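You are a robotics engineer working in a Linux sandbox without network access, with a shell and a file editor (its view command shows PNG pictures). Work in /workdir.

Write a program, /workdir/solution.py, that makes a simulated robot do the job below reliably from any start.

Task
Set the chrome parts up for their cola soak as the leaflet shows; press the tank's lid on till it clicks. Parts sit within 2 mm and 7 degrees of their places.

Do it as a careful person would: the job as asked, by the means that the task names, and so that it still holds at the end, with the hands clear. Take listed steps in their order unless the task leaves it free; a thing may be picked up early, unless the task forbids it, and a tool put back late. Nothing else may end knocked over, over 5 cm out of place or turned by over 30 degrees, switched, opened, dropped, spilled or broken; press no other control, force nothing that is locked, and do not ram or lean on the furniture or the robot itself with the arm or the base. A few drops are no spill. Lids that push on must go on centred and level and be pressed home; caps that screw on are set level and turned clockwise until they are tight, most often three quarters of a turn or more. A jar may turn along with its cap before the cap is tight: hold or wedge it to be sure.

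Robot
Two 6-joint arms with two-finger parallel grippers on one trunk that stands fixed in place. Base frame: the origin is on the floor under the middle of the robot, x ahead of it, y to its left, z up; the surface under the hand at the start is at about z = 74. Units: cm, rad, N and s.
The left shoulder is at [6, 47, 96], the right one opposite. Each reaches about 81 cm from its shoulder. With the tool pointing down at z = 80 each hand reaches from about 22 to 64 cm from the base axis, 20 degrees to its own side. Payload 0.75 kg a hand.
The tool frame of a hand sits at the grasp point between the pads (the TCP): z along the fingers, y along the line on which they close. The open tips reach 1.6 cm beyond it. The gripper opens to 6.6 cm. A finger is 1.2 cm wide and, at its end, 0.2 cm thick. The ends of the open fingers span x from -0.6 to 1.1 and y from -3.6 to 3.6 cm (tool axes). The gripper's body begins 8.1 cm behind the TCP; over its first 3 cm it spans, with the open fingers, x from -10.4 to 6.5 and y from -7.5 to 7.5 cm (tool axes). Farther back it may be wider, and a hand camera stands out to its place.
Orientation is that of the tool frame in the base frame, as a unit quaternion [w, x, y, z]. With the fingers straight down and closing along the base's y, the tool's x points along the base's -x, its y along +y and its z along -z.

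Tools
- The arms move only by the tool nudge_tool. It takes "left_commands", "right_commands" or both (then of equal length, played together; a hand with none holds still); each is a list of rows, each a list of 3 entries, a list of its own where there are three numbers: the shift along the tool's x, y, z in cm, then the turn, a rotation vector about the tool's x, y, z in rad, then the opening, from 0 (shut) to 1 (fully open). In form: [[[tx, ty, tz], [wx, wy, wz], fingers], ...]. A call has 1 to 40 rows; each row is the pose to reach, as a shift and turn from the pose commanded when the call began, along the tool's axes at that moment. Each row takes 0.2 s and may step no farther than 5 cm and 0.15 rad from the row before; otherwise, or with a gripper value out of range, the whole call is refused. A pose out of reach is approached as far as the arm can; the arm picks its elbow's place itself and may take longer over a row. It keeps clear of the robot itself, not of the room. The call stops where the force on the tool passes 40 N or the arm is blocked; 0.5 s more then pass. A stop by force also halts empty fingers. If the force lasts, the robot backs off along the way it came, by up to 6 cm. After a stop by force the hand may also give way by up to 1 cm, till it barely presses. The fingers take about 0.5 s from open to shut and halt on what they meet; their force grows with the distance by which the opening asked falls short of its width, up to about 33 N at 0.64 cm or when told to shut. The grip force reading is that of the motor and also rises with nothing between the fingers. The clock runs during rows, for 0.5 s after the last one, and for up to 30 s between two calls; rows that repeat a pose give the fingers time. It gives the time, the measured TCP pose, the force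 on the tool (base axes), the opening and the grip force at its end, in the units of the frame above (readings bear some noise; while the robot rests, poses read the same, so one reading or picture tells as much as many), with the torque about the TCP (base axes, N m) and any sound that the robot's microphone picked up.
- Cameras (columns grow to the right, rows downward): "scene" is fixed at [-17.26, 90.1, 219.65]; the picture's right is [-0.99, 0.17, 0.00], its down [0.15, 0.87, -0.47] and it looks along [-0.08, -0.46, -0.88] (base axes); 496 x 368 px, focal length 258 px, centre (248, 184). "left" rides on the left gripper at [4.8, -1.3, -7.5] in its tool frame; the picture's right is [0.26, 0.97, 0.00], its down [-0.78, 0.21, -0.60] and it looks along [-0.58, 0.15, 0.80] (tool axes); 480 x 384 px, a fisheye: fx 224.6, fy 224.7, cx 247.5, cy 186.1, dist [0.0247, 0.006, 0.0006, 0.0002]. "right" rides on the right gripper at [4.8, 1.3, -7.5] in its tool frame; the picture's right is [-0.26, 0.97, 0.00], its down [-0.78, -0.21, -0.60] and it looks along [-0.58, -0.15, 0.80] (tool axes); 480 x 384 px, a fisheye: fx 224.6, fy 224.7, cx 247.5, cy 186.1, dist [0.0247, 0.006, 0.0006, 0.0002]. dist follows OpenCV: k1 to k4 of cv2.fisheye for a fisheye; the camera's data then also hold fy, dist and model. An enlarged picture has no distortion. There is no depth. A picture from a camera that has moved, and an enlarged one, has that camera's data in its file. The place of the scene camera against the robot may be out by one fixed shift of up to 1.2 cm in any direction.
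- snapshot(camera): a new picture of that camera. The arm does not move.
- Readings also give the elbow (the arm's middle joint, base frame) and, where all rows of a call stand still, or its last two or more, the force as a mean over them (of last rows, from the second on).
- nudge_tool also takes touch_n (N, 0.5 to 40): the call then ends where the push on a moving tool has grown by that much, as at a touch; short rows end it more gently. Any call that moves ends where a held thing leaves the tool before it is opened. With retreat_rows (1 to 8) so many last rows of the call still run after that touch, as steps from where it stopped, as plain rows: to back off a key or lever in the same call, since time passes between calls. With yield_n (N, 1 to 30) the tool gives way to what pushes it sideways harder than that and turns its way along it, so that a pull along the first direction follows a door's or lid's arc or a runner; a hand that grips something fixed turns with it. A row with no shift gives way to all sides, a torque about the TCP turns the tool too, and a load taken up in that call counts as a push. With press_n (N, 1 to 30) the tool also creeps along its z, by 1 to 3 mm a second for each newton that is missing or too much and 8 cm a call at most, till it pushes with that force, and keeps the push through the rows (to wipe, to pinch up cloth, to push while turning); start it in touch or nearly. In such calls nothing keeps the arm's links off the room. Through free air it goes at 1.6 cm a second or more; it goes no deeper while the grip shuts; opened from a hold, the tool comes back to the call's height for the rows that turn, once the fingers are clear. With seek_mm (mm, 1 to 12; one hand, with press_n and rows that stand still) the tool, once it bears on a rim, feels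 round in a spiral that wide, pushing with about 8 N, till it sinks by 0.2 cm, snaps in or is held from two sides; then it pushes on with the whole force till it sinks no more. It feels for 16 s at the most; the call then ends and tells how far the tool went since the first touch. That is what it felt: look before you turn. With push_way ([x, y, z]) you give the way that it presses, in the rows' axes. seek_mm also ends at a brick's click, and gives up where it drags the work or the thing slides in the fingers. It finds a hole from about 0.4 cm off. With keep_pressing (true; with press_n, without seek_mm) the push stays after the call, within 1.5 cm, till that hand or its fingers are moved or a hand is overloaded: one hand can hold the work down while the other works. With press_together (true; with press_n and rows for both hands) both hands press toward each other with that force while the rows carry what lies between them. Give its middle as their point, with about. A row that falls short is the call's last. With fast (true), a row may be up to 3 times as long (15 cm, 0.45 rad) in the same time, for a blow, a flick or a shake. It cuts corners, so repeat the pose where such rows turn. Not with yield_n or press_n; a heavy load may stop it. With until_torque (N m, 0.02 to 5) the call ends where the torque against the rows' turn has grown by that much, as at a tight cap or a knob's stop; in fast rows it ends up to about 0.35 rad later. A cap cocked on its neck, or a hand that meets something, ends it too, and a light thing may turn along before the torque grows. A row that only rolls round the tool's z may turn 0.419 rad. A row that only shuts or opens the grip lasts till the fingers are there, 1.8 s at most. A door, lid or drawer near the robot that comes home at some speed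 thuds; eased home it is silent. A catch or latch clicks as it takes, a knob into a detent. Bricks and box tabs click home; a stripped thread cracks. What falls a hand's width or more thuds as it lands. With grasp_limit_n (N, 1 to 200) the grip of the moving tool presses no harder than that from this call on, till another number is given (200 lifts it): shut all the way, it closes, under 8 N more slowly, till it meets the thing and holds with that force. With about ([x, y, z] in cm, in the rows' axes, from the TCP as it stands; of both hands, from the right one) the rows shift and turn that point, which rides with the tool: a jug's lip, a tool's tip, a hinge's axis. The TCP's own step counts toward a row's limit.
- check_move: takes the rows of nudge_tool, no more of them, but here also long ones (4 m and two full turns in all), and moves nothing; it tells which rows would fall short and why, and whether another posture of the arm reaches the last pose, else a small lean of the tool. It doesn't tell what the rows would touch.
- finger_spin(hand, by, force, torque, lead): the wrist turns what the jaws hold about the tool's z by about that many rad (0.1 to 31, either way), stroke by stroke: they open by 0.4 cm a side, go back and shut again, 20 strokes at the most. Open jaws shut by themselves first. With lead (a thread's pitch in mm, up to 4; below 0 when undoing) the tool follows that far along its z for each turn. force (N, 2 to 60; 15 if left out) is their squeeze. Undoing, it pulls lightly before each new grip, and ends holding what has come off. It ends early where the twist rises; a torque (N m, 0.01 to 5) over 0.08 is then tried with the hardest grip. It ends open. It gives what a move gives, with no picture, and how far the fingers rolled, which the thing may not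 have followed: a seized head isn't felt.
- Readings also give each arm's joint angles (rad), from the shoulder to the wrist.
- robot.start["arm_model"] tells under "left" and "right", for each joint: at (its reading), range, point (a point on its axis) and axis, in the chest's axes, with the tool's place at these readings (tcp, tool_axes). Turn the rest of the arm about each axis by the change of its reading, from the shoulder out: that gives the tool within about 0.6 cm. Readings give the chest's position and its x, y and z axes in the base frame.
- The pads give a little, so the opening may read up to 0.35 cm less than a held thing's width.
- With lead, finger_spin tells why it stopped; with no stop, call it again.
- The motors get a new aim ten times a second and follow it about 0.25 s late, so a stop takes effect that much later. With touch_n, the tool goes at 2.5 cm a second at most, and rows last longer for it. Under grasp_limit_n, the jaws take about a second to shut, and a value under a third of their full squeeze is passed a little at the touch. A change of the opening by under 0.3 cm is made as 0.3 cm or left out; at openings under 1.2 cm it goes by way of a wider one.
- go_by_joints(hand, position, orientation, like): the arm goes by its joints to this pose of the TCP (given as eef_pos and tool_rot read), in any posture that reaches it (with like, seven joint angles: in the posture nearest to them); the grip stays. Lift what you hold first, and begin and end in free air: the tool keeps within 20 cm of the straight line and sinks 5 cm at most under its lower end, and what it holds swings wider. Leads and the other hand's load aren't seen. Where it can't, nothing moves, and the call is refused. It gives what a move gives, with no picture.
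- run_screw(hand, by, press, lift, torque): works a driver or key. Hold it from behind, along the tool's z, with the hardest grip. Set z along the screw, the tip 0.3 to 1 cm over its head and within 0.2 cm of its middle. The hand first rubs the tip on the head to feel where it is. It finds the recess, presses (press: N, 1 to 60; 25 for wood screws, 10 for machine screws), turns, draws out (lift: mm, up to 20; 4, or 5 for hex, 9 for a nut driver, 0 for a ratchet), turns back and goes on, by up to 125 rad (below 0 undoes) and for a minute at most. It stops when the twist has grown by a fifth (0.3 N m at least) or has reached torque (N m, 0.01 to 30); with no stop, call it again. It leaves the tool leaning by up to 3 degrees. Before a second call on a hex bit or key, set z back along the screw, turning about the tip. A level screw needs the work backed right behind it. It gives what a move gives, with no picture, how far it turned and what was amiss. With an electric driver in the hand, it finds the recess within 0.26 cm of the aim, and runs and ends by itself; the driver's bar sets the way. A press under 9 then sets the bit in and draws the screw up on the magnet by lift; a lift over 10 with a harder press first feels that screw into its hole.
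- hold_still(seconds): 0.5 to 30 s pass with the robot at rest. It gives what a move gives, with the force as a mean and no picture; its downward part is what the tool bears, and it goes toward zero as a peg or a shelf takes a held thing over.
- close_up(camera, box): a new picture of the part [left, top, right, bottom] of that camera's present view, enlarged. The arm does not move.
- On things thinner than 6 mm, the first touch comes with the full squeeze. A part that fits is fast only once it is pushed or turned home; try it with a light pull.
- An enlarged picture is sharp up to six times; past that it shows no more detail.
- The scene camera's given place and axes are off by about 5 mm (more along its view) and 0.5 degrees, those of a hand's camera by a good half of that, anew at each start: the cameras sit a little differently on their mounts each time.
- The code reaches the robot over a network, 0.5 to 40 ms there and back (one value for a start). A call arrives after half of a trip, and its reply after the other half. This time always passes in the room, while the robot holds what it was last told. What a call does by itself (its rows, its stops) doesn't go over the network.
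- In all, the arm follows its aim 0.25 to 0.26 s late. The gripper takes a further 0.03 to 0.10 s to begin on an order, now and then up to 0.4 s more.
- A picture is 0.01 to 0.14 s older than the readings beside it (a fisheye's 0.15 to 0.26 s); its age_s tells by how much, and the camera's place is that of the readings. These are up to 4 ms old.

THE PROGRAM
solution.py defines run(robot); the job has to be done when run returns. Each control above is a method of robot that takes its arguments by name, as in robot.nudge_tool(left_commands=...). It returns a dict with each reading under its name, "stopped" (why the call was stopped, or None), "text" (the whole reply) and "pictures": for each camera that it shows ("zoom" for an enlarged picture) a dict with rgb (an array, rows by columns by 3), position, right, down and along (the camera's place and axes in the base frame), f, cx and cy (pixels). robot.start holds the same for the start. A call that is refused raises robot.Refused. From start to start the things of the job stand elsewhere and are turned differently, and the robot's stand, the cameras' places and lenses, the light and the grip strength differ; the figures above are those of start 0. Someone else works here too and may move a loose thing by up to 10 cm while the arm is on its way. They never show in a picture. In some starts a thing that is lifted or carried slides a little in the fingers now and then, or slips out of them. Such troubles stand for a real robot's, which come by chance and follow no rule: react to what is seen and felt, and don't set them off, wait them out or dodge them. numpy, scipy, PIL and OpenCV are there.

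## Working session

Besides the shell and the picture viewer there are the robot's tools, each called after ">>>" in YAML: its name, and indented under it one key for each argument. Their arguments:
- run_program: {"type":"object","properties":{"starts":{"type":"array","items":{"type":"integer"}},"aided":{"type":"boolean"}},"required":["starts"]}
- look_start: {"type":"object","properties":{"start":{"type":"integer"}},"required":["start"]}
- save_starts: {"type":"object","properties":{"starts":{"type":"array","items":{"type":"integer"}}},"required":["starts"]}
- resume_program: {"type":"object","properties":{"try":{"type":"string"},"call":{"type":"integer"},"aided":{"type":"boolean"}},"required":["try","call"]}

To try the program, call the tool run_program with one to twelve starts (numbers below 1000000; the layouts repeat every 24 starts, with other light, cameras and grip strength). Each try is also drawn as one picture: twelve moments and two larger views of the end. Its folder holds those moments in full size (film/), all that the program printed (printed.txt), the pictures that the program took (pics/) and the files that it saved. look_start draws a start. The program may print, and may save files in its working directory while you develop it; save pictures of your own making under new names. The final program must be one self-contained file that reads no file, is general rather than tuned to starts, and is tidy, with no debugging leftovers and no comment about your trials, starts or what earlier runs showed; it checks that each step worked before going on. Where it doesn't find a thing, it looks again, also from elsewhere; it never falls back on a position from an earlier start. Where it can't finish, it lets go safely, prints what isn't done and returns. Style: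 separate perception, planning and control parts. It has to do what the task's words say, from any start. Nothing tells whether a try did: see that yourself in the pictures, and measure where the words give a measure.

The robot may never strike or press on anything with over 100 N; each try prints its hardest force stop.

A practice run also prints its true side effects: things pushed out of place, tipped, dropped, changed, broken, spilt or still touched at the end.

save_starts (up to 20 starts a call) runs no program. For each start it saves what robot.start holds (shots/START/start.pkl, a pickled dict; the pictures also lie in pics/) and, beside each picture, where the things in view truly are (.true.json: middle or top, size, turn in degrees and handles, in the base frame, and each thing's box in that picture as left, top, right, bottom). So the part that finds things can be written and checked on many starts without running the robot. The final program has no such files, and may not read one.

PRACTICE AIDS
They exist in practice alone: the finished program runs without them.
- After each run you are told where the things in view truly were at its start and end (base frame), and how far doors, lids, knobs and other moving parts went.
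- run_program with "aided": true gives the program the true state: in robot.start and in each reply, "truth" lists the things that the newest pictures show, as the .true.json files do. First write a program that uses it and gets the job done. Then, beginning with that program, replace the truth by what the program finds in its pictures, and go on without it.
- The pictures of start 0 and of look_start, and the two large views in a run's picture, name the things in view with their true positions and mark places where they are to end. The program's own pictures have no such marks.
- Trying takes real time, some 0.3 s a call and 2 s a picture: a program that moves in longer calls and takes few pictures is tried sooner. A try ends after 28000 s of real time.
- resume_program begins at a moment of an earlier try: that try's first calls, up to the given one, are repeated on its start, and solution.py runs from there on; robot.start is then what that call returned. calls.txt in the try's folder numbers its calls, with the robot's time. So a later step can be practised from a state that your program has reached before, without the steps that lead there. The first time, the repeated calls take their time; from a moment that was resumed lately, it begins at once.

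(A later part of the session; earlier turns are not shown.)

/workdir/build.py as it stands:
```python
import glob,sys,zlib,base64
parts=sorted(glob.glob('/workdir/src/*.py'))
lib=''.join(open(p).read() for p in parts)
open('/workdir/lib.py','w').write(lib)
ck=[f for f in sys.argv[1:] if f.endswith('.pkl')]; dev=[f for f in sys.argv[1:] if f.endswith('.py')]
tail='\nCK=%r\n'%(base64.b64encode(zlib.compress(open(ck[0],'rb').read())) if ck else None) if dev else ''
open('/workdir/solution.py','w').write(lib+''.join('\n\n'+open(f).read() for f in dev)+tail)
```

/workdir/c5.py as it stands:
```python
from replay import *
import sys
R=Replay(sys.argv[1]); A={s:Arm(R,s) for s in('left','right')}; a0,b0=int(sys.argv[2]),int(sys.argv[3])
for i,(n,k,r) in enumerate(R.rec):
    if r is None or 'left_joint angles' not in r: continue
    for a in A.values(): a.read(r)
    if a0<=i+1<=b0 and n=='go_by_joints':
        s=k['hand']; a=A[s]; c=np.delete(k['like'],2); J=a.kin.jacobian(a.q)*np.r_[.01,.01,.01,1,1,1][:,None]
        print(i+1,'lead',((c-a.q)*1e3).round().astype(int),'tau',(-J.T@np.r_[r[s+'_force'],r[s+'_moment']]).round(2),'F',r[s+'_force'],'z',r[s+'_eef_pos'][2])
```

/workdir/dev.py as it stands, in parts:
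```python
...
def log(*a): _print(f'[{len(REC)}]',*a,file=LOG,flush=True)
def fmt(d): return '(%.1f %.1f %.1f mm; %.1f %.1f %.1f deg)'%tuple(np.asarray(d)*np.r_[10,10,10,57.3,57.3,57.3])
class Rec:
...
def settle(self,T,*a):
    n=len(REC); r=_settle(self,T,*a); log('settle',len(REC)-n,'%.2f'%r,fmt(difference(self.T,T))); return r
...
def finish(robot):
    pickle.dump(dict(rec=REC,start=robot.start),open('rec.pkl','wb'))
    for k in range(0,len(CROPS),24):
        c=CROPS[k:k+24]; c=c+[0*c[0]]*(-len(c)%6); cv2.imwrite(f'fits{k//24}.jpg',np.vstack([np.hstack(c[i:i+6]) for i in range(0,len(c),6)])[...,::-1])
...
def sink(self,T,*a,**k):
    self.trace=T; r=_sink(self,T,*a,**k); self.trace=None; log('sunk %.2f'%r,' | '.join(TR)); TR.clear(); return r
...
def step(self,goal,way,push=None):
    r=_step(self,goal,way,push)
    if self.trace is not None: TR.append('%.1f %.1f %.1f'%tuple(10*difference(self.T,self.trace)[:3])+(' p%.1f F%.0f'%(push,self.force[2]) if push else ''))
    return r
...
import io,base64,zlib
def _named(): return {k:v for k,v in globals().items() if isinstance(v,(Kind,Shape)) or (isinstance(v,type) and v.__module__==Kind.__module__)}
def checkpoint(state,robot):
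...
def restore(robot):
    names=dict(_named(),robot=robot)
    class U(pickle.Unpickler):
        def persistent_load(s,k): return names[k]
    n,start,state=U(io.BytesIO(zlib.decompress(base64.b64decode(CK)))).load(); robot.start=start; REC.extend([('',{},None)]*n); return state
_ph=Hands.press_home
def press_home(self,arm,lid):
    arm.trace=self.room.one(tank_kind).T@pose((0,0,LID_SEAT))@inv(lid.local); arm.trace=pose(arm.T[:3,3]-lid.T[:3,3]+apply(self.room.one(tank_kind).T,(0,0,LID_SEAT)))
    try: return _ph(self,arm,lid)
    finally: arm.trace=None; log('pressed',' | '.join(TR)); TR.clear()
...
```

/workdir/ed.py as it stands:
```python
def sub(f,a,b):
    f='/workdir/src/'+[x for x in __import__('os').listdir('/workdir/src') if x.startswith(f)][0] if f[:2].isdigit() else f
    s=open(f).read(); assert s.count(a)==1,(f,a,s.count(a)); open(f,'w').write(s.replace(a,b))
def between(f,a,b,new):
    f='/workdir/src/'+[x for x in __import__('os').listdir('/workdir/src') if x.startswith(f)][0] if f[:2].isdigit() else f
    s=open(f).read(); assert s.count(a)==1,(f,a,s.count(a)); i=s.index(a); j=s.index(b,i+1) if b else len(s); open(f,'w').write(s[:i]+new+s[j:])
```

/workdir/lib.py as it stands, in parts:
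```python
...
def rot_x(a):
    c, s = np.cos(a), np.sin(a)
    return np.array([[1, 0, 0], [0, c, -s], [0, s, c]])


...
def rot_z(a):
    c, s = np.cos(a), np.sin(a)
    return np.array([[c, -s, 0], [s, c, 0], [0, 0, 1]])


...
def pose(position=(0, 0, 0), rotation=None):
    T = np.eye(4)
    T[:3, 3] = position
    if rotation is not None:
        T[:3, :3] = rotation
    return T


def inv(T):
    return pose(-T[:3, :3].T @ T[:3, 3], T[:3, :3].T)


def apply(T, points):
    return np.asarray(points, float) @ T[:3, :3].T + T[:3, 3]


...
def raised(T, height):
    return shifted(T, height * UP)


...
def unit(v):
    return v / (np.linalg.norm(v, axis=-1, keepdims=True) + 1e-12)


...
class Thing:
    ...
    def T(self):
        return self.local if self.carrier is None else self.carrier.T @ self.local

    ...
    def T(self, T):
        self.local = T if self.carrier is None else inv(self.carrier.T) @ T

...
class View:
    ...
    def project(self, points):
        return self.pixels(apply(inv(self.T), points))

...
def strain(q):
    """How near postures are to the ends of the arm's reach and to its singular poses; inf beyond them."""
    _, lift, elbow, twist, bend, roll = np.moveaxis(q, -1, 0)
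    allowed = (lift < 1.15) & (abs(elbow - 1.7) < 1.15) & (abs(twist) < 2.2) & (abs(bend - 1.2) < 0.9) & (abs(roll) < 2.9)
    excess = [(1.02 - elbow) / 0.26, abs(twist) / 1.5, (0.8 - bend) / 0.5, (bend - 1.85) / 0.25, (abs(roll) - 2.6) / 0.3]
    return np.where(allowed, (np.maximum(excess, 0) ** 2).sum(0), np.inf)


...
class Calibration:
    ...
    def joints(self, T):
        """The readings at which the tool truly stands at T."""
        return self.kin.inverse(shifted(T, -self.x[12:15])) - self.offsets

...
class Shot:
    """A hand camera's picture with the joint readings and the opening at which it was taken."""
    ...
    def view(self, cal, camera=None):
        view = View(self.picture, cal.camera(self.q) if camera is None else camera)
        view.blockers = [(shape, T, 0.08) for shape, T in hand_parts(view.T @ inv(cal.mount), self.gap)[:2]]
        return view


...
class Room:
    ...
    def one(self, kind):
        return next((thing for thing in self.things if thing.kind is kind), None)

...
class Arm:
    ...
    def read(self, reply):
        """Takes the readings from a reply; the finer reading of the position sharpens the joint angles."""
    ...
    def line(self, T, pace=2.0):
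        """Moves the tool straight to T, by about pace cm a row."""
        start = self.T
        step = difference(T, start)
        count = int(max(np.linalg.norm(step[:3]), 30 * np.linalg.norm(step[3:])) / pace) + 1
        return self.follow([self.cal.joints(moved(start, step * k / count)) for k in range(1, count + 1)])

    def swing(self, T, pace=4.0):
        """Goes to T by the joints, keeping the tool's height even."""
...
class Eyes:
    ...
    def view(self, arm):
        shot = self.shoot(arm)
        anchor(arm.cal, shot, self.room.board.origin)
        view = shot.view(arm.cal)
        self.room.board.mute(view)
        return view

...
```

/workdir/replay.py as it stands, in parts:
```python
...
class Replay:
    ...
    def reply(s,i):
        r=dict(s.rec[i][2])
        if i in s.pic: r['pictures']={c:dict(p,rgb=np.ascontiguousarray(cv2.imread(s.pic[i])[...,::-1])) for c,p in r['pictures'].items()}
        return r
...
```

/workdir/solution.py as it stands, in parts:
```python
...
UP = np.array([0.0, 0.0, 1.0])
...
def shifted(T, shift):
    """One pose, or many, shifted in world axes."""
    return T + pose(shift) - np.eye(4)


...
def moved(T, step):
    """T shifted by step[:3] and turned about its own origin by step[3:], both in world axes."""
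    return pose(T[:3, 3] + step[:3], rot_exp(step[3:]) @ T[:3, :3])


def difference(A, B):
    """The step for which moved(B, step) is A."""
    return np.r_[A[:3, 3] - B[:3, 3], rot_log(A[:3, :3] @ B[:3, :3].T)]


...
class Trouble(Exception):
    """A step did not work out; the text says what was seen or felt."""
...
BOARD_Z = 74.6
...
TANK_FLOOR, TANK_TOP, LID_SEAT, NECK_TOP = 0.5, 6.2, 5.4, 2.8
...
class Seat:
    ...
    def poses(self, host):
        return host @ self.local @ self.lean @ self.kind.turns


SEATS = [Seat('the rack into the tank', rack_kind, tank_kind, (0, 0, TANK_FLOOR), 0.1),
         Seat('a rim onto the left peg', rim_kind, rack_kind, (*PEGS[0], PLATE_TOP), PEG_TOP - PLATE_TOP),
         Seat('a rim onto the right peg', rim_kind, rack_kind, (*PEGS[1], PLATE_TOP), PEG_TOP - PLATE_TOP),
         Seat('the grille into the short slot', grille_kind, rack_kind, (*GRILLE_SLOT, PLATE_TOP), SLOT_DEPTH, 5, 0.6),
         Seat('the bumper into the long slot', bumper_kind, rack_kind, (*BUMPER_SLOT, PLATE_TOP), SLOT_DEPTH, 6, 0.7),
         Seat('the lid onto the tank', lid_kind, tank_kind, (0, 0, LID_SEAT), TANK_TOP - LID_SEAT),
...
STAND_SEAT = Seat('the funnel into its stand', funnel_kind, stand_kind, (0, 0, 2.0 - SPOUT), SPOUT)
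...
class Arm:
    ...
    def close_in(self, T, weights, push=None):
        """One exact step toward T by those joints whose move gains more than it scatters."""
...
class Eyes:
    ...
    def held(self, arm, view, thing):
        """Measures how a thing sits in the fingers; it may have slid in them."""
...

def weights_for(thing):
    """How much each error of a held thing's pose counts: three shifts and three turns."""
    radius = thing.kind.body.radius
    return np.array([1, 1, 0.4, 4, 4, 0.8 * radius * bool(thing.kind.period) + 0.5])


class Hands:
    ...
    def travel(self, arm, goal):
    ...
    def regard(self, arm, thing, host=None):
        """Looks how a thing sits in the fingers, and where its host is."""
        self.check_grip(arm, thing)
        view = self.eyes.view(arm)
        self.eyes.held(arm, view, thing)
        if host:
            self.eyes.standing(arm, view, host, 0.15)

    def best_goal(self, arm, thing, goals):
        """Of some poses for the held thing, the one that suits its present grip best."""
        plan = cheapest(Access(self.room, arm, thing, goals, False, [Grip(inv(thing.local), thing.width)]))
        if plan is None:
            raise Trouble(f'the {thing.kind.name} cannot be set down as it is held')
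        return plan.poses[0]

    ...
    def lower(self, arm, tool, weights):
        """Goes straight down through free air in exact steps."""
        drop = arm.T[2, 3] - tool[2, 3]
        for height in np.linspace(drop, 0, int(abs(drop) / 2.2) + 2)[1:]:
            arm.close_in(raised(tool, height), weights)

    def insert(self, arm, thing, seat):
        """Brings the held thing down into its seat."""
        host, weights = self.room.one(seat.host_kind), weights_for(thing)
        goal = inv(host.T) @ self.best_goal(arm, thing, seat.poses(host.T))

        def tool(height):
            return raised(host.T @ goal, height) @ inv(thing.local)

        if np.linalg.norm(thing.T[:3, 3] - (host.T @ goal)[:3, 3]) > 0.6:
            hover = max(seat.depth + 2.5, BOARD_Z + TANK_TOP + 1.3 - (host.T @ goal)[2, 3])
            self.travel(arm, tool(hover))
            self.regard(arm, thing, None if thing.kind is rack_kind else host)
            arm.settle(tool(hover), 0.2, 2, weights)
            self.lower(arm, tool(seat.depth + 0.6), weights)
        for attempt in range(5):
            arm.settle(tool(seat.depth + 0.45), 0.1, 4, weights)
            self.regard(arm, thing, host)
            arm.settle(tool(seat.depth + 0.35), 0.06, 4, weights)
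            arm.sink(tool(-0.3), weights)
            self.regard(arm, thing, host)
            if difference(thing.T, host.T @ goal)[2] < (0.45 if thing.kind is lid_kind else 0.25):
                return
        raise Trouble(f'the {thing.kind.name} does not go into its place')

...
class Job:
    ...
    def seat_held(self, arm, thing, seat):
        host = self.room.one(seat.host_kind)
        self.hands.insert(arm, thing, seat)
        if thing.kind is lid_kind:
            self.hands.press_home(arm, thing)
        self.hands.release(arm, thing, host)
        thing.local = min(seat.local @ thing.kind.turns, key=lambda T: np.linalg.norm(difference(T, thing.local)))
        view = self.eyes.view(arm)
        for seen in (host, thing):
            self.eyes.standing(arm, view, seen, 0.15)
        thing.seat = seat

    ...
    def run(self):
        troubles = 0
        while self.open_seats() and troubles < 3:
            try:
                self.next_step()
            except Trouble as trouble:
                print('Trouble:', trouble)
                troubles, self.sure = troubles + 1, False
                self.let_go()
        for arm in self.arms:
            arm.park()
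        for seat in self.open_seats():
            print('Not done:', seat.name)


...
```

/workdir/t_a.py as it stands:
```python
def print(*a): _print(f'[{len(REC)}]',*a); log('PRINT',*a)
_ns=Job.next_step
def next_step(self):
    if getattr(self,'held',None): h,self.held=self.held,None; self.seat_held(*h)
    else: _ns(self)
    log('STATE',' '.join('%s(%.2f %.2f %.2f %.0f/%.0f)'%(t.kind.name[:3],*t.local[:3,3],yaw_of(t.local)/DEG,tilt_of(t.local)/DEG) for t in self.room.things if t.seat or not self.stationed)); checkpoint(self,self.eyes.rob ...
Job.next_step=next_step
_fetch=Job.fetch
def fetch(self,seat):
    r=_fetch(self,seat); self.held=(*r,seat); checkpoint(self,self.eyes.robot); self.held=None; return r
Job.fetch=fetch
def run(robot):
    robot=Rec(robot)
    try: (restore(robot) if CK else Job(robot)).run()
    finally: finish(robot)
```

```bash
cd /workdir; grep -v -e anchor -e CHECK runs/021_start0/log.txt | cut -c1-420; python3 c5.py runs/021_start0 488 506 2>&1 | tail -20
```

```text
[475] insert right lid lid
[480] fit lid held q0.70 seen 78 (0.2 -0.1 -0.2 mm; 0.3 -0.4 -0.2 deg)
[481] fit rack q0.39 seen 61 (-0.1 -0.1 -0.4 mm; -0.1 0.2 -0.0 deg)
[481] settle 0 0.11 (-0.7 0.7 -0.4 mm; 0.5 -0.2 -0.1 deg)
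[485] settle 3 0.06 (0.4 -0.1 -0.8 mm; -0.3 -0.0 0.1 deg)
[487] fit lid held q0.67 seen 78 (-0.0 -0.1 0.0 mm; 0.0 0.1 -0.0 deg)
[488] fit rack q0.42 seen 67 (0.1 0.1 -0.2 mm; 0.0 0.1 -0.0 deg)
[488] settle 0 0.05 (0.2 0.1 0.7 mm; -0.3 -0.2 0.1 deg)
[493] sunk 1.16 0.5 0.5 14.8 | -0.0 0.2 13.1 p1.5 F0 | -0.3 0.4 12.5 p1.5 F2 | -0.0 0.6 11.5 p3.0 F5 | -0.1 0.6 11.6 p3.0 F5
[495] fit lid held q0.67 seen 78 (0.1 0.3 0.1 mm; 0.7 -0.1 -0.4 deg)
[496] fit rack q0.43 seen 68 (0.0 0.1 -0.1 mm; 0.0 0.1 -0.0 deg)
[496] press_home right lid
[505] pressed 0.1 0.9 8.7 p6.0 F8 | 0.1 0.9 8.7 p10.0 F10 | 0.2 0.9 8.6 p14.0 F14 | 0.2 0.9 8.5 p18.0 F19 | 0.4 0.8 8.5 p22.0 F20 | 0.4 0.8 8.5 p26.0 F22 | 0.4 0.7 8.4 p30.0 F27 | 0.4 0.7 8.5 p34.0 F24 | 0.6 0.6 8.4 p38.0 F32
[505] PRINT Trouble: the lid did not click
[506] release right lid
[513] PRINT Not done: the rack into the tank
[513] PRINT Not done: a rim onto the left peg
[513] PRINT Not done: a rim onto the right peg
[513] PRINT Not done: the grille into the short slot
[513] PRINT Not done: the bumper into the long slot
[513] PRINT Not done: the lid onto the tank
[513] PRINT Not done: the funnel into the lid's neck
489 lead [ 0 -7 -7 -3  0  5] tau [-0.35  0.71  0.67 -0.02  0.26  0.01] F [0.4, 1.5, 1.0] z 83.8
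490 lead [ -1  -3 -11   0   3   0] tau [ 0.2  -0.02 -0.74 -0.07 -0.52 -0.03] F [-2.0, -3.3, 0.5] z 83.63
491 lead [-1 -4 -5  0 -2 -2] tau [-0.5   1.36  0.71 -0.15  0.14 -0.08] F [-1.0, 0.1, 2.2] z 83.58
492 lead [ 0 -2 -4 -6  3  4] tau [ 0.31  2.97  0.55 -0.06 -0.34  0.02] F [-3.1, -5.7, 5.4] z 83.48
493 lead [-1  0 -3  0 -2  3] tau [ 0.52  2.53  0.29 -0.06 -0.45  0.01] F [-2.8, -5.8, 4.8] z 83.48
497 lead [ 0  2 -1 -1  2 -1] tau [ 0.36  4.99  2.42  0.23  0.18 -0.07] F [-0.9, -2.1, 8.4] z 83.47
498 lead [-1 10  2  5  4 -4] tau [0.41 5.93 2.42 0.43 0.12 0.  ] F [-2.9, -5.3, 9.8] z 83.47
499 lead [-1 16  8  6  5 -3] tau [-0.4   8.91  4.75  0.21  0.85 -0.05] F [-1.7, -1.5, 14.4] z 83.46
500 lead [ 0 24 11  4  9 -3] tau [ 0.01 11.91  6.66  0.68  1.2  -0.08] F [-0.7, -0.8, 19.1] z 83.45
501 lead [ 0 31 16  6 10 -1] tau [-0.15 13.19  7.7   0.77  1.78 -0.03] F [-0.2, -0.1, 20.5] z 83.45
502 lead [ 0 38 20 14 13 -1] tau [-0.11 14.07  8.23  0.8   1.82  0.02] F [0.2, 0.2, 22.1] z 83.45
503 lead [ 0 45 24 15 15 -1] tau [-0.29 17.18 10.28  1.21  2.18 -0.  ] F [0.7, 2.0, 27.1] z 83.44
504 lead [ 0 52 29 17 17 -1] tau [ 0.45 15.42  8.43  1.18  1.66  0.03] F [-1.3, -3.3, 24.3] z 83.44
505 lead [ 0 60 32 20 21 -1] tau [-0.77 20.32 11.25  1.12  2.16 -0.01] F [-2.7, -1.8, 32.4] z 83.44
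```

```bash
cd /workdir && cat > t_b.py <<'E'
def frame_z(z,roll):
    z=unit(np.array(z,float)); x=unit(np.cross([0.01,0.02,1],z)); return np.stack([x,np.cross(z,x),z],1)@rot_z(roll)
def best(arm,Ts):
    Ts=np.array(Ts); q=arm.cal.joints(Ts); c=strain(q)+.1*abs(q-arm.q).sum(1); log('best',c.min()); return Ts[c.argmin()]
def aim_camera(arm,eye,target):
    return best(arm,[pose(eye,frame_z(np.subtract(target,eye),r)@rot_x(-p))@inv(arm.cal.mount) for r in np.arange(0,6.28,.1) for p in(0,.2,.4)])
def run(robot):
    robot=Rec(robot)
    try:
        J=restore(robot); L,R=J.arms; lid=J.room.one(lid_kind)
        R.line(raised(R.T,8)); R.swing(pose((42,-14,100),R.T[:3,:3]))
        R.swing(best(R,[pose((40,-10,100),frame_z((.25,1,-.15),r)) for r in np.arange(0,6.28,.1)]))
        n=-lid.T[:3,2]; c=lid.T[:3,3]
        for off in((0,0,3),(-9,0,3)):
            L.swing(aim_camera(L,c+n*21+off,c)); L.read(robot.hold_still(seconds=.5)); R.read(L.reply)
            v=Shot(robot.snapshot(camera='left')['pictures']['left'],L.q,L.opening).view(L.cal)
            for p in((8,6,0),(-8,6,0),(8,-6,0),(-8,-6,0)):
                x,y=np.clip(v.project(apply(lid.T,p)),45,[435,339]).astype(int).tolist(); robot.close_up(camera='left',box=[x-45,y-45,x+45,y+45])
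    finally: finish(robot)
E
python3 build.py dev.py t_b.py runs/020_start0/ck475.pkl
```

```text
(no output)
```

>>> resume_program:
  try: "020_start0"
  call: 475

```text
start 0: the program ran to its end; ended at 599 s after 17 calls; force stops 0; side effects: sk lid is still touched; picture: runs/022_start0/film.png
truly, at the start (base frame, cm): yellow soak rack middle [60.8, 24.9, 76.9], turned 136.0 degrees; large chrome rim middle [41.1, 30.7, 75.5], turned -96.0 degrees; large chrome rim middle [39.3, 19.1, 75.5], turned -61.0 degrees; large chrome grille middle [39.2, 25.6, 76.1], turned 170.0 degrees; long chrome bumper middle [35.8, -6.2, 75.7], turned -53.0 degrees; small red funnel middle [45.9, -10.6, 77.1], turned 8.0 degrees; blue tank lid middle [59.8, -22.5, 76.0], turned -90.0 degrees; glass soak tank middle [57.8, 1.0, 77.7], turned -90.0 degrees; wooden funnel stand middle [45.3, -20.5, 75.6], turned -90.0 degrees; green project board middle [64.8, 1.0, 74.3], turned -90.0 degrees; shipping label middle [45.5, -43.0, 81.5], turned -90.0 degrees; label feeder middle [48.1, -43.0, 77.7], turned -90.0 degrees; teal club t-shirt middle [50.4, 54.1, 78.1], its own corners (two of the hem, then the upper outer ends) [[36.9, 58.5, 74.2], [50.5, 55.9, 74.1], [41.9, 46.5, 74.3], [43.5, 62.0, 74.1]], the middle of its top edge [64.4, 53.2, 74.9], 13% lying open
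truly, at the end (base frame, cm): yellow soak rack middle [44.3, 4.1, 77.4], turned -77.0 degrees; large chrome rim middle [45.3, -0.5, 76.4], turned 22.0 degrees; large chrome rim middle [43.3, 8.7, 76.4], turned -54.0 degrees; large chrome grille middle [47.8, 4.9, 77.0], turned -78.0 degrees; long chrome bumper middle [40.8, 3.3, 76.8], turned -78.0 degrees; small red funnel middle [45.9, -10.6, 77.1], turned 8.0 degrees; blue tank lid middle [40.6, -8.5, 99.6], turned 171.0 degrees; wooden funnel stand middle [45.3, -20.5, 75.6], turned -90.0 degrees; glass soak tank middle [44.1, 4.3, 77.7], turned -76.0 degrees; green project board middle [64.8, 1.0, 74.3], turned -90.0 degrees; shipping label middle [45.5, -43.0, 81.5], turned -90.0 degrees; label feeder middle [48.1, -43.0, 77.7], turned -90.0 degrees; chrome soak leaflet middle [80.9, 1.0, 87.9], turned -90.0 degrees
```

```bash
cd /workdir && ls runs/022_start0/pics/*.png; python3 - <<'E'
import cv2,glob,numpy as np
fs=sorted(glob.glob('runs/022_start0/pics/*.png')); fs=[f for f in fs if '000_' not in f]
ims=[cv2.resize(cv2.imread(f),(380,340)) for f in fs[-10:]]
ims=[(255*(i/255.)**.7).astype(np.uint8) for i in ims]
cv2.imwrite('v/a.jpg',np.vstack([np.hstack(ims[:5]),np.hstack(ims[5:])]))
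E
```

```text
runs/022_start0/pics/523_left.png
runs/022_start0/pics/524_zoom.png
runs/022_start0/pics/525_zoom.png
runs/022_start0/pics/526_zoom.png
runs/022_start0/pics/527_zoom.png
runs/022_start0/pics/530_left.png
runs/022_start0/pics/531_zoom.png
runs/022_start0/pics/532_zoom.png
runs/022_start0/pics/533_zoom.png
runs/022_start0/pics/534_zoom.png
```

View /workdir/v/a.jpg

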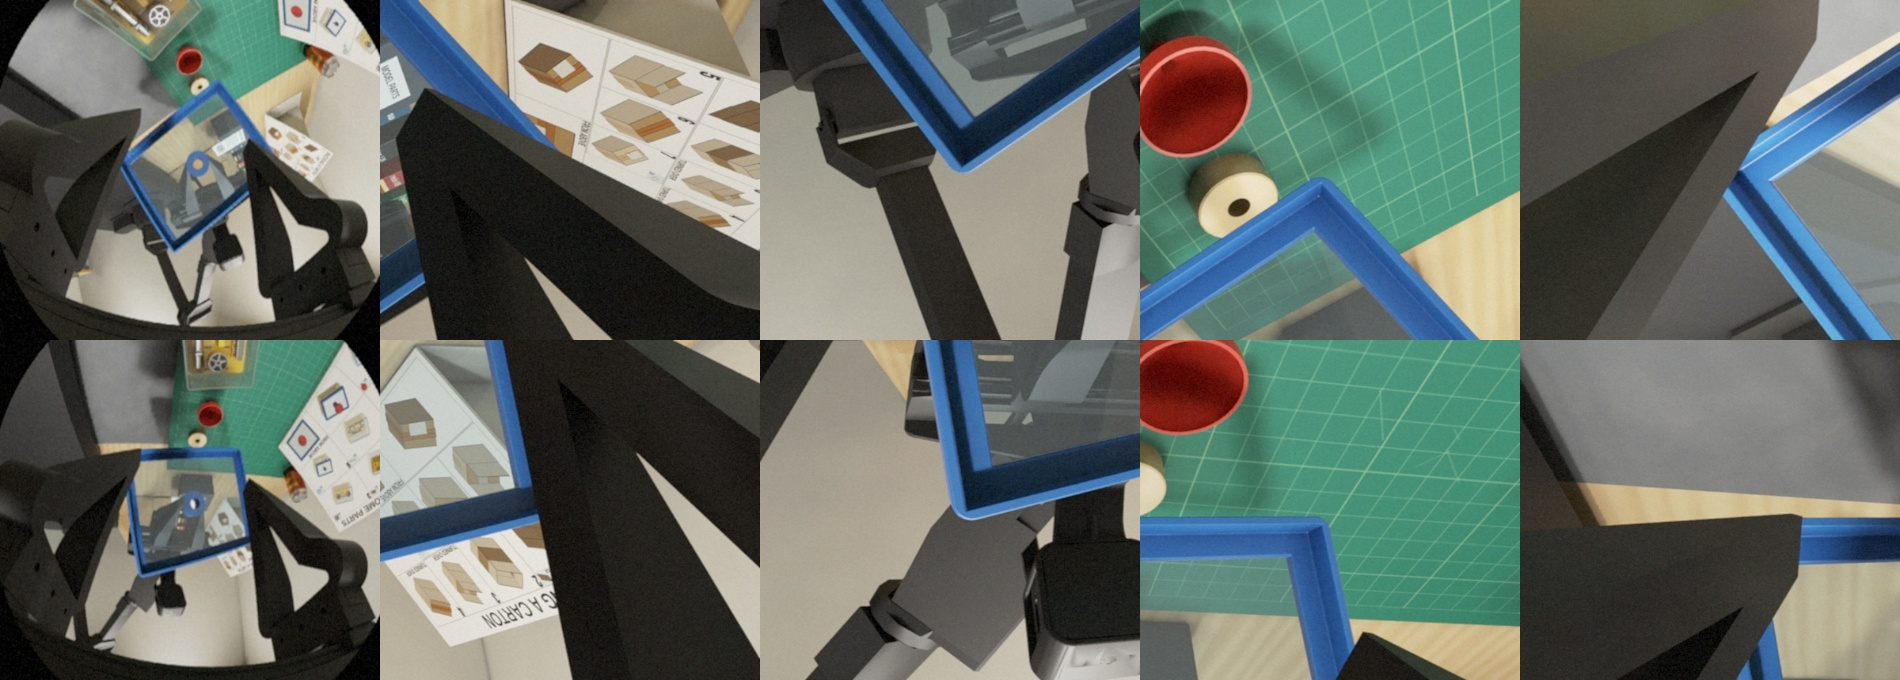

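```bash
cd /workdir && python3 - <<'E'
from ed import *
between('80',"    def insert(self",None,'''    def bring_over(self, arm, thing, seat):
        """Brings the held thing to just over its seat; returns its goal in the host's frame."""
        host = self.room.one(seat.host_kind)
        goal = inv(host.T) @ self.best_goal(arm, thing, seat.poses(host.T))
        if np.linalg.norm(thing.T[:3, 3] - (host.T @ goal)[:3, 3]) > 0.6:
            hover = max(seat.depth + 2.5, BOARD_Z + TANK_TOP + 1.3 - (host.T @ goal)[2, 3])
            self.travel(arm, tool_for(thing, host.T @ goal, hover))
            self.regard(arm, thing, None if thing.kind is rack_kind else host)
            arm.settle(tool_for(thing, host.T @ goal, hover), 0.2, 2, weights_for(thing))
            self.lower(arm, tool_for(thing, host.T @ goal, seat.depth + 1), weights_for(thing))
        return goal

    def enter(self, arm, thing, host, goal, depth):
        """Lines the held thing up over a goal on its host and lets it down as far as it goes."""
        weights = weights_for(thing)
        arm.settle(tool_for(thing, host.T @ goal, depth + 0.45), 0.1, 4, weights)
        self.regard(arm, thing, host)
        arm.settle(tool_for(thing, host.T @ goal, depth + 0.35), 0.06, 4, weights)
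        arm.sink(tool_for(thing, host.T @ goal, -0.3), weights)

    def insert(self, arm, thing, seat):
        host, goal = self.room.one(seat.host_kind), self.bring_over(arm, thing, seat)
        for attempt in range(5):
            self.enter(arm, thing, host, goal, seat.depth)
            self.regard(arm, thing, host)
            if difference(thing.T, host.T @ goal)[2] < 0.25:
                return
        raise Trouble(f'the {thing.kind.name} does not go into its place')

    def close_lid(self, arm, lid, seat):
        """The lid fits closely. So one corner is hung over the tank and drawn home; then the lid is levelled."""
        tank, goal, weights = self.room.one(tank_kind), self.bring_over(arm, lid, seat), weights_for(lid)
        for corner in np.array([(1, 1, 0), (-1, -1, 0), (1, -1, 0), (-1, 1, 0)]):
            leaning = moved(goal, np.r_[0.2 * corner, np.cross(UP, corner * HOOK / [16.4, 12.4, 1])])
            self.enter(arm, lid, tank, leaning, seat.depth + HOOK)
            for drawn in (0.12, 0.24, 0.33, 0.33):
                tool = tool_for(lid, tank.T @ shifted(leaning, -drawn * corner))
                arm.close_in(raised(tool, arm.T[2, 3] - tool[2, 3] - 0.05), weights, 2.5)
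            level = tank.T @ goal
            level[:2, 3] = lid.T[:2, 3]
            arm.sink(tool_for(lid, level, -0.3), weights)
            self.regard(arm, lid, tank)
            if difference(lid.T, tank.T @ goal)[2] < 0.5:
                return self.press_home(arm, lid)
        raise Trouble('the lid does not go over the tank')

    def press_home(self, arm, lid):
        """Presses the held lid down, harder and harder, till it clicks."""
        tool = arm.T
        for push in range(6, 40, 4):
            arm.close_in(raised(tool, arm.T[2, 3] - tool[2, 3]), weights_for(lid), push)
            if 'click' in arm.reply['text']:
                return
        raise Trouble('the lid did not click')
''')
sub('80','''def weights_for(thing):''','''HOOK = 0.55  # how far the lid's low corner hangs over the tank's rim when its neighbours touch


def tool_for(thing, T, height=0.0):
    """The tool's pose that puts the held thing so high over T."""
    return raised(T, height) @ inv(thing.local)


def weights_for(thing):''')
sub('90','''        self.hands.insert(arm, thing, seat)
        if thing.kind is lid_kind:
            self.hands.press_home(arm, thing)
''','''        (self.hands.close_lid if thing.kind is lid_kind else self.hands.insert)(arm, thing, seat)
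''')
sub('dev.py',"def _named(): return {k:v","def _named(): return {('SEATS',i):s for i,s in enumerate(SEATS)}|{'STAND_SEAT':STAND_SEAT}|{k:v")
sub('dev.py',"names=dict(_named(),robot=robot)","names=_named()|{'robot':robot}")
sub('dev.py',"REC.extend([('',{},None)]*n); return state","""REC.extend([('',{},None)]*n)
    S={s.name:s for s in SEATS+[STAND_SEAT]}
    for t in state.room.things: t.seat=t.seat and S[t.seat.name]
    if getattr(state,'held',0): state.held=(*state.held[:2],S[state.held[2].name])
    return state""")
sub('dev.py',"if self.trace is not None: TR.append('%.1f %.1f %.1f'%tuple(10*difference(self.T,self.trace)[:3])","if self.trace is None and push: log('pushed',fmt(difference(self.T,self.cal.tool(goal))),'z %.2f'%self.T[2,3],self.force)\n    if self.trace is not None: TR.append('%.1f %.1f %.1f'%tuple(10*difference(self.T,self.trace)[:3])")
E
python3 build.py dev.py t_a.py runs/020_start0/ck475.pkl; sed -i 's/troubles < 3/troubles < 1/' solution.py; python3 -c "import solution"
```

```text
(no output)
```

>>> resume_program:
  try: "020_start0"
  call: 475

```text
start 0: the program ran to its end; ended at 646 s after 82 calls; force stops 0; side effects: none; picture: runs/023_start0/film.png
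truly, at the start (base frame, cm): yellow soak rack middle [60.8, 24.9, 76.9], turned 136.0 degrees; large chrome rim middle [41.1, 30.7, 75.5], turned -96.0 degrees; large chrome rim middle [39.3, 19.1, 75.5], turned -61.0 degrees; large chrome grille middle [39.2, 25.6, 76.1], turned 170.0 degrees; long chrome bumper middle [35.8, -6.2, 75.7], turned -53.0 degrees; small red funnel middle [45.9, -10.6, 77.1], turned 8.0 degrees; blue tank lid middle [59.8, -22.5, 76.0], turned -90.0 degrees; glass soak tank middle [57.8, 1.0, 77.7], turned -90.0 degrees; wooden funnel stand middle [45.3, -20.5, 75.6], turned -90.0 degrees; green project board middle [64.8, 1.0, 74.3], turned -90.0 degrees; shipping label middle [45.5, -43.0, 81.5], turned -90.0 degrees; label feeder middle [48.1, -43.0, 77.7], turned -90.0 degrees; teal club t-shirt middle [50.4, 54.1, 78.1], its own corners (two of the hem, then the upper outer ends) [[36.9, 58.5, 74.2], [50.5, 55.9, 74.1], [41.9, 46.5, 74.3], [43.5, 62.0, 74.1]], the middle of its top edge [64.4, 53.2, 74.9], 13% lying open
truly, at the end (base frame, cm): yellow soak rack middle [44.2, 4.1, 77.4], turned -78.0 degrees; large chrome rim middle [45.3, -0.5, 76.4], turned 22.0 degrees; large chrome rim middle [43.3, 8.7, 76.4], turned -55.0 degrees; large chrome grille middle [47.8, 4.8, 77.0], turned -78.0 degrees; long chrome bumper middle [40.7, 3.3, 76.8], turned -78.0 degrees; small red funnel middle [45.9, -10.6, 77.1], turned 8.0 degrees; blue tank lid middle [44.1, 4.3, 81.4], turned -77.0 degrees; shipping label middle [45.5, -43.0, 81.5], turned -90.0 degrees; label feeder middle [48.1, -43.0, 77.7], turned -90.0 degrees; brown carton left wall middle [28.0, -59.0, 74.8], turned to 2.0 degrees (shut 90.0, open 0.0); wooden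 funnel stand middle [45.3, -20.5, 75.6], turned -90.0 degrees; brown carton left bottom flap middle [19.5, -59.0, 74.8], turned to 0.0 degrees (shut 90.0, open 0.0); brown carton left top flap middle [36.5, -59.0, 74.8], turned to 0.0 degrees (shut 90.0, open 0.0); teal club t-shirt middle [50.4, 54.1, 78.1], its own corners (two of the hem, then the upper outer ends) [[36.9, 58.5, 74.2], [50.5, 55.9, 74.1], [41.9, 46.5, 74.3], [43.5, 62.0, 74.1]], the middle of its top edge [64.4, 53.2, 74.9], 13% lying open; brown carton middle [28.0, -62.5, 74.2], turned -90.0 degrees; brown carton front bottom flap middle [19.1, -62.5, 74.2], turned to 0.0 degrees (shut 90.0, open 0.0)
truly, parts that move: brown carton left wall turns from 90 (shut) to 0 (open) degrees: 2 at the start, 2 to 2 on the way, 2 at the end; brown carton left bottom flap turns from 90 (shut) to 0 (open) degrees: 0 at the start, 0 to 0 on the way, 0 at the end; brown carton left top flap turns from 90 (shut) to 0 (open) degrees: 0 at the start, 0 to 0 on the way, 0 at the end; brown carton front bottom flap turns from 90 (shut) to 0 (open) degrees: 0 at the start, 0 to 0 on the way, 0 at the end
[549] Trouble: the lid did not click
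[557] Not done: the lid onto the tank
[557] Not done: the funnel into the lid's neck
```

```bash
cd /workdir && ls && wc -l src/*.py && grep -v -e anchor -e CHECK runs/023_start0/log.txt | tail -60
```

```text
base_dev.py
build.py
c1.py
c2.py
c3.py
c4.py
c5.py
cal.pkl
d1.py
d2.py
d3.py
dev.py
dev_ctl.py
dev_meas.py
dev_survey.py
draw.py
e1.py
ed.py
f1.py
f2.py
f3.py
g1.py
g2.py
kin0.py
layouts.py
lib.py
log.txt
meas.py
mont.py
off.py
p1.py
p2.py
pics
plot.py
replay.py
runs
shots
smoke.py
solution.py
src
start0
sv.py
t1.py
t2.py
t3.py
t4.py
t5.py
t6.py
t7.py
t8.py
t_a.py
t_b.py
tune.py
v
vis0.py
   99 src/10_geometry.py
  159 src/20_shapes.py
  109 src/25_kinds.py
  129 src/30_view.py
  135 src/35_fit.py
  167 src/40_find.py
   66 src/45_detect.py
  143 src/50_kin.py
   63 src/55_calibrate.py
   64 src/60_room.py
  182 src/65_plan.py
  185 src/70_arm.py
  104 src/75_eyes.py
  175 src/80_hands.py
  128 src/90_job.py
 1908 total
[480] fit lid held q0.68 seen 78 (0.2 -0.1 -0.2 mm; 0.2 -0.4 -0.2 deg)
[481] fit rack q0.38 seen 60 (-0.1 -0.1 -0.4 mm; -0.0 0.2 -0.0 deg)
[481] settle 0 0.12 (-0.2 1.0 -1.1 mm; 0.7 -0.1 -0.1 deg)
[486] settle 4 0.11 (0.2 0.5 -1.6 mm; 0.5 -0.4 0.4 deg)
[488] fit lid held q0.65 seen 78 (-0.0 -0.0 0.0 mm; 0.0 0.1 -0.0 deg)
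[489] fit rack q0.41 seen 65 (0.1 0.1 -0.3 mm; 0.0 0.0 -0.1 deg)
[493] settle 4 0.09 (-0.5 0.5 -0.7 mm; 0.6 -0.3 0.0 deg)
[499] sunk 1.12 0.5 -0.6 17.2 | -0.4 1.4 16.7 | 0.8 0.1 13.2 p1.5 F0 | -0.1 -0.1 11.4 p0.5 F3 | 0.1 0.0 11.3 p0.5 F4 | 0.4 0.3 11.2 p2.0 F7
[500] pushed (2.0 -0.3 0.6 mm; 0.1 -0.3 0.1 deg) z 83.61 [-1.2 -3.8  8. ]
[501] pushed (2.7 -1.0 0.5 mm; 0.1 -0.2 -0.3 deg) z 83.61 [-2.  -4.2  2.1]
[502] pushed (4.2 -1.7 0.5 mm; 0.0 -0.5 -0.3 deg) z 83.60 [ 0.7 -1.1  9.2]
[503] pushed (3.2 -1.0 0.6 mm; 0.3 -0.2 -0.3 deg) z 83.62 [-0.1 -0.8  3. ]
[507] sunk 0.99 0.4 1.2 11.9 | 0.3 0.8 10.3 p1.5 F3 | 0.3 0.8 10.3 p1.5 F3 | 0.4 0.7 9.9 p3.0 F5
[509] fit lid held q0.67 seen 78 (-0.4 -0.1 0.0 mm; -0.0 1.0 -0.5 deg)
[510] fit rack q0.42 seen 65 (0.0 -0.0 -0.1 mm; 0.0 0.1 0.0 deg)
[514] settle 4 0.13 (-0.3 1.2 -0.3 mm; 0.3 -0.2 0.0 deg)
[516] fit lid held q0.68 seen 77 (-0.4 0.0 0.0 mm; 0.0 1.1 -0.0 deg)
[517] fit rack q0.44 seen 59 (-0.2 -0.5 0.0 mm; 0.0 0.1 -0.3 deg)
[521] settle 4 0.07 (0.1 0.2 -0.3 mm; -0.0 0.9 0.1 deg)
[531] sunk 0.69 0.8 0.3 20.0 | -0.6 -0.9 14.4 p1.5 F1 | -0.0 -0.0 13.6 p0.5 F2 | 0.1 0.1 13.4 p0.5 F3 | 0.3 0.6 13.1 p2.0 F4 | 1.7 -1.1 10.0 p3.5 F2 | 2.0 -1.4 7.9 p2.5 F3 | 2.2 -1.1 7.7 p1.5 F4 | 2.5 -1.0 7.3 p3.0 F4 | 2.7 -0.9 6.9 p4.5 F7
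[532] pushed (1.0 -0.4 0.7 mm; -0.1 -0.2 0.2 deg) z 83.07 [-1.4 -4.2  3.5]
[533] pushed (-0.1 0.7 0.5 mm; 0.2 0.0 0.0 deg) z 83.08 [-1.  -0.5  5. ]
[534] pushed (-1.3 1.5 0.7 mm; 0.2 -0.1 0.2 deg) z 83.11 [-3.7 -6.   4.6]
[535] pushed (-1.4 1.4 0.9 mm; 0.1 -0.0 0.1 deg) z 83.16 [-3.3 -4.3  3.7]
[537] sunk 0.61 -0.2 0.2 6.8 | -0.1 0.3 6.1 p1.5 F5
[539] fit lid held q0.67 seen 77 (-0.3 0.0 0.0 mm; 0.1 0.6 -0.1 deg)
[540] fit rack q0.44 seen 66 (-0.1 0.0 0.0 mm; 0.0 0.0 -0.0 deg)
[540] press_home right lid
[544] TEXT heard: snap
[549] pressed -0.6 1.4 2.5 p6.0 F5 | -0.5 1.3 2.0 p10.0 F10 | -0.4 1.4 1.6 p14.0 F14 | -0.5 1.0 0.4 p18.0 F18 | -0.4 0.9 0.4 p22.0 F23 | -0.5 0.9 0.4 p26.0 F22 | -0.4 0.8 0.3 p30.0 F24 | -0.2 0.9 0.2 p34.0 F32 | -0.3 0.8 0.2 p38.0 F31
[549] PRINT Trouble: the lid did not click
[550] release right lid
[557] PRINT Not done: the lid onto the tank
[557] PRINT Not done: the funnel into the lid's neck
```

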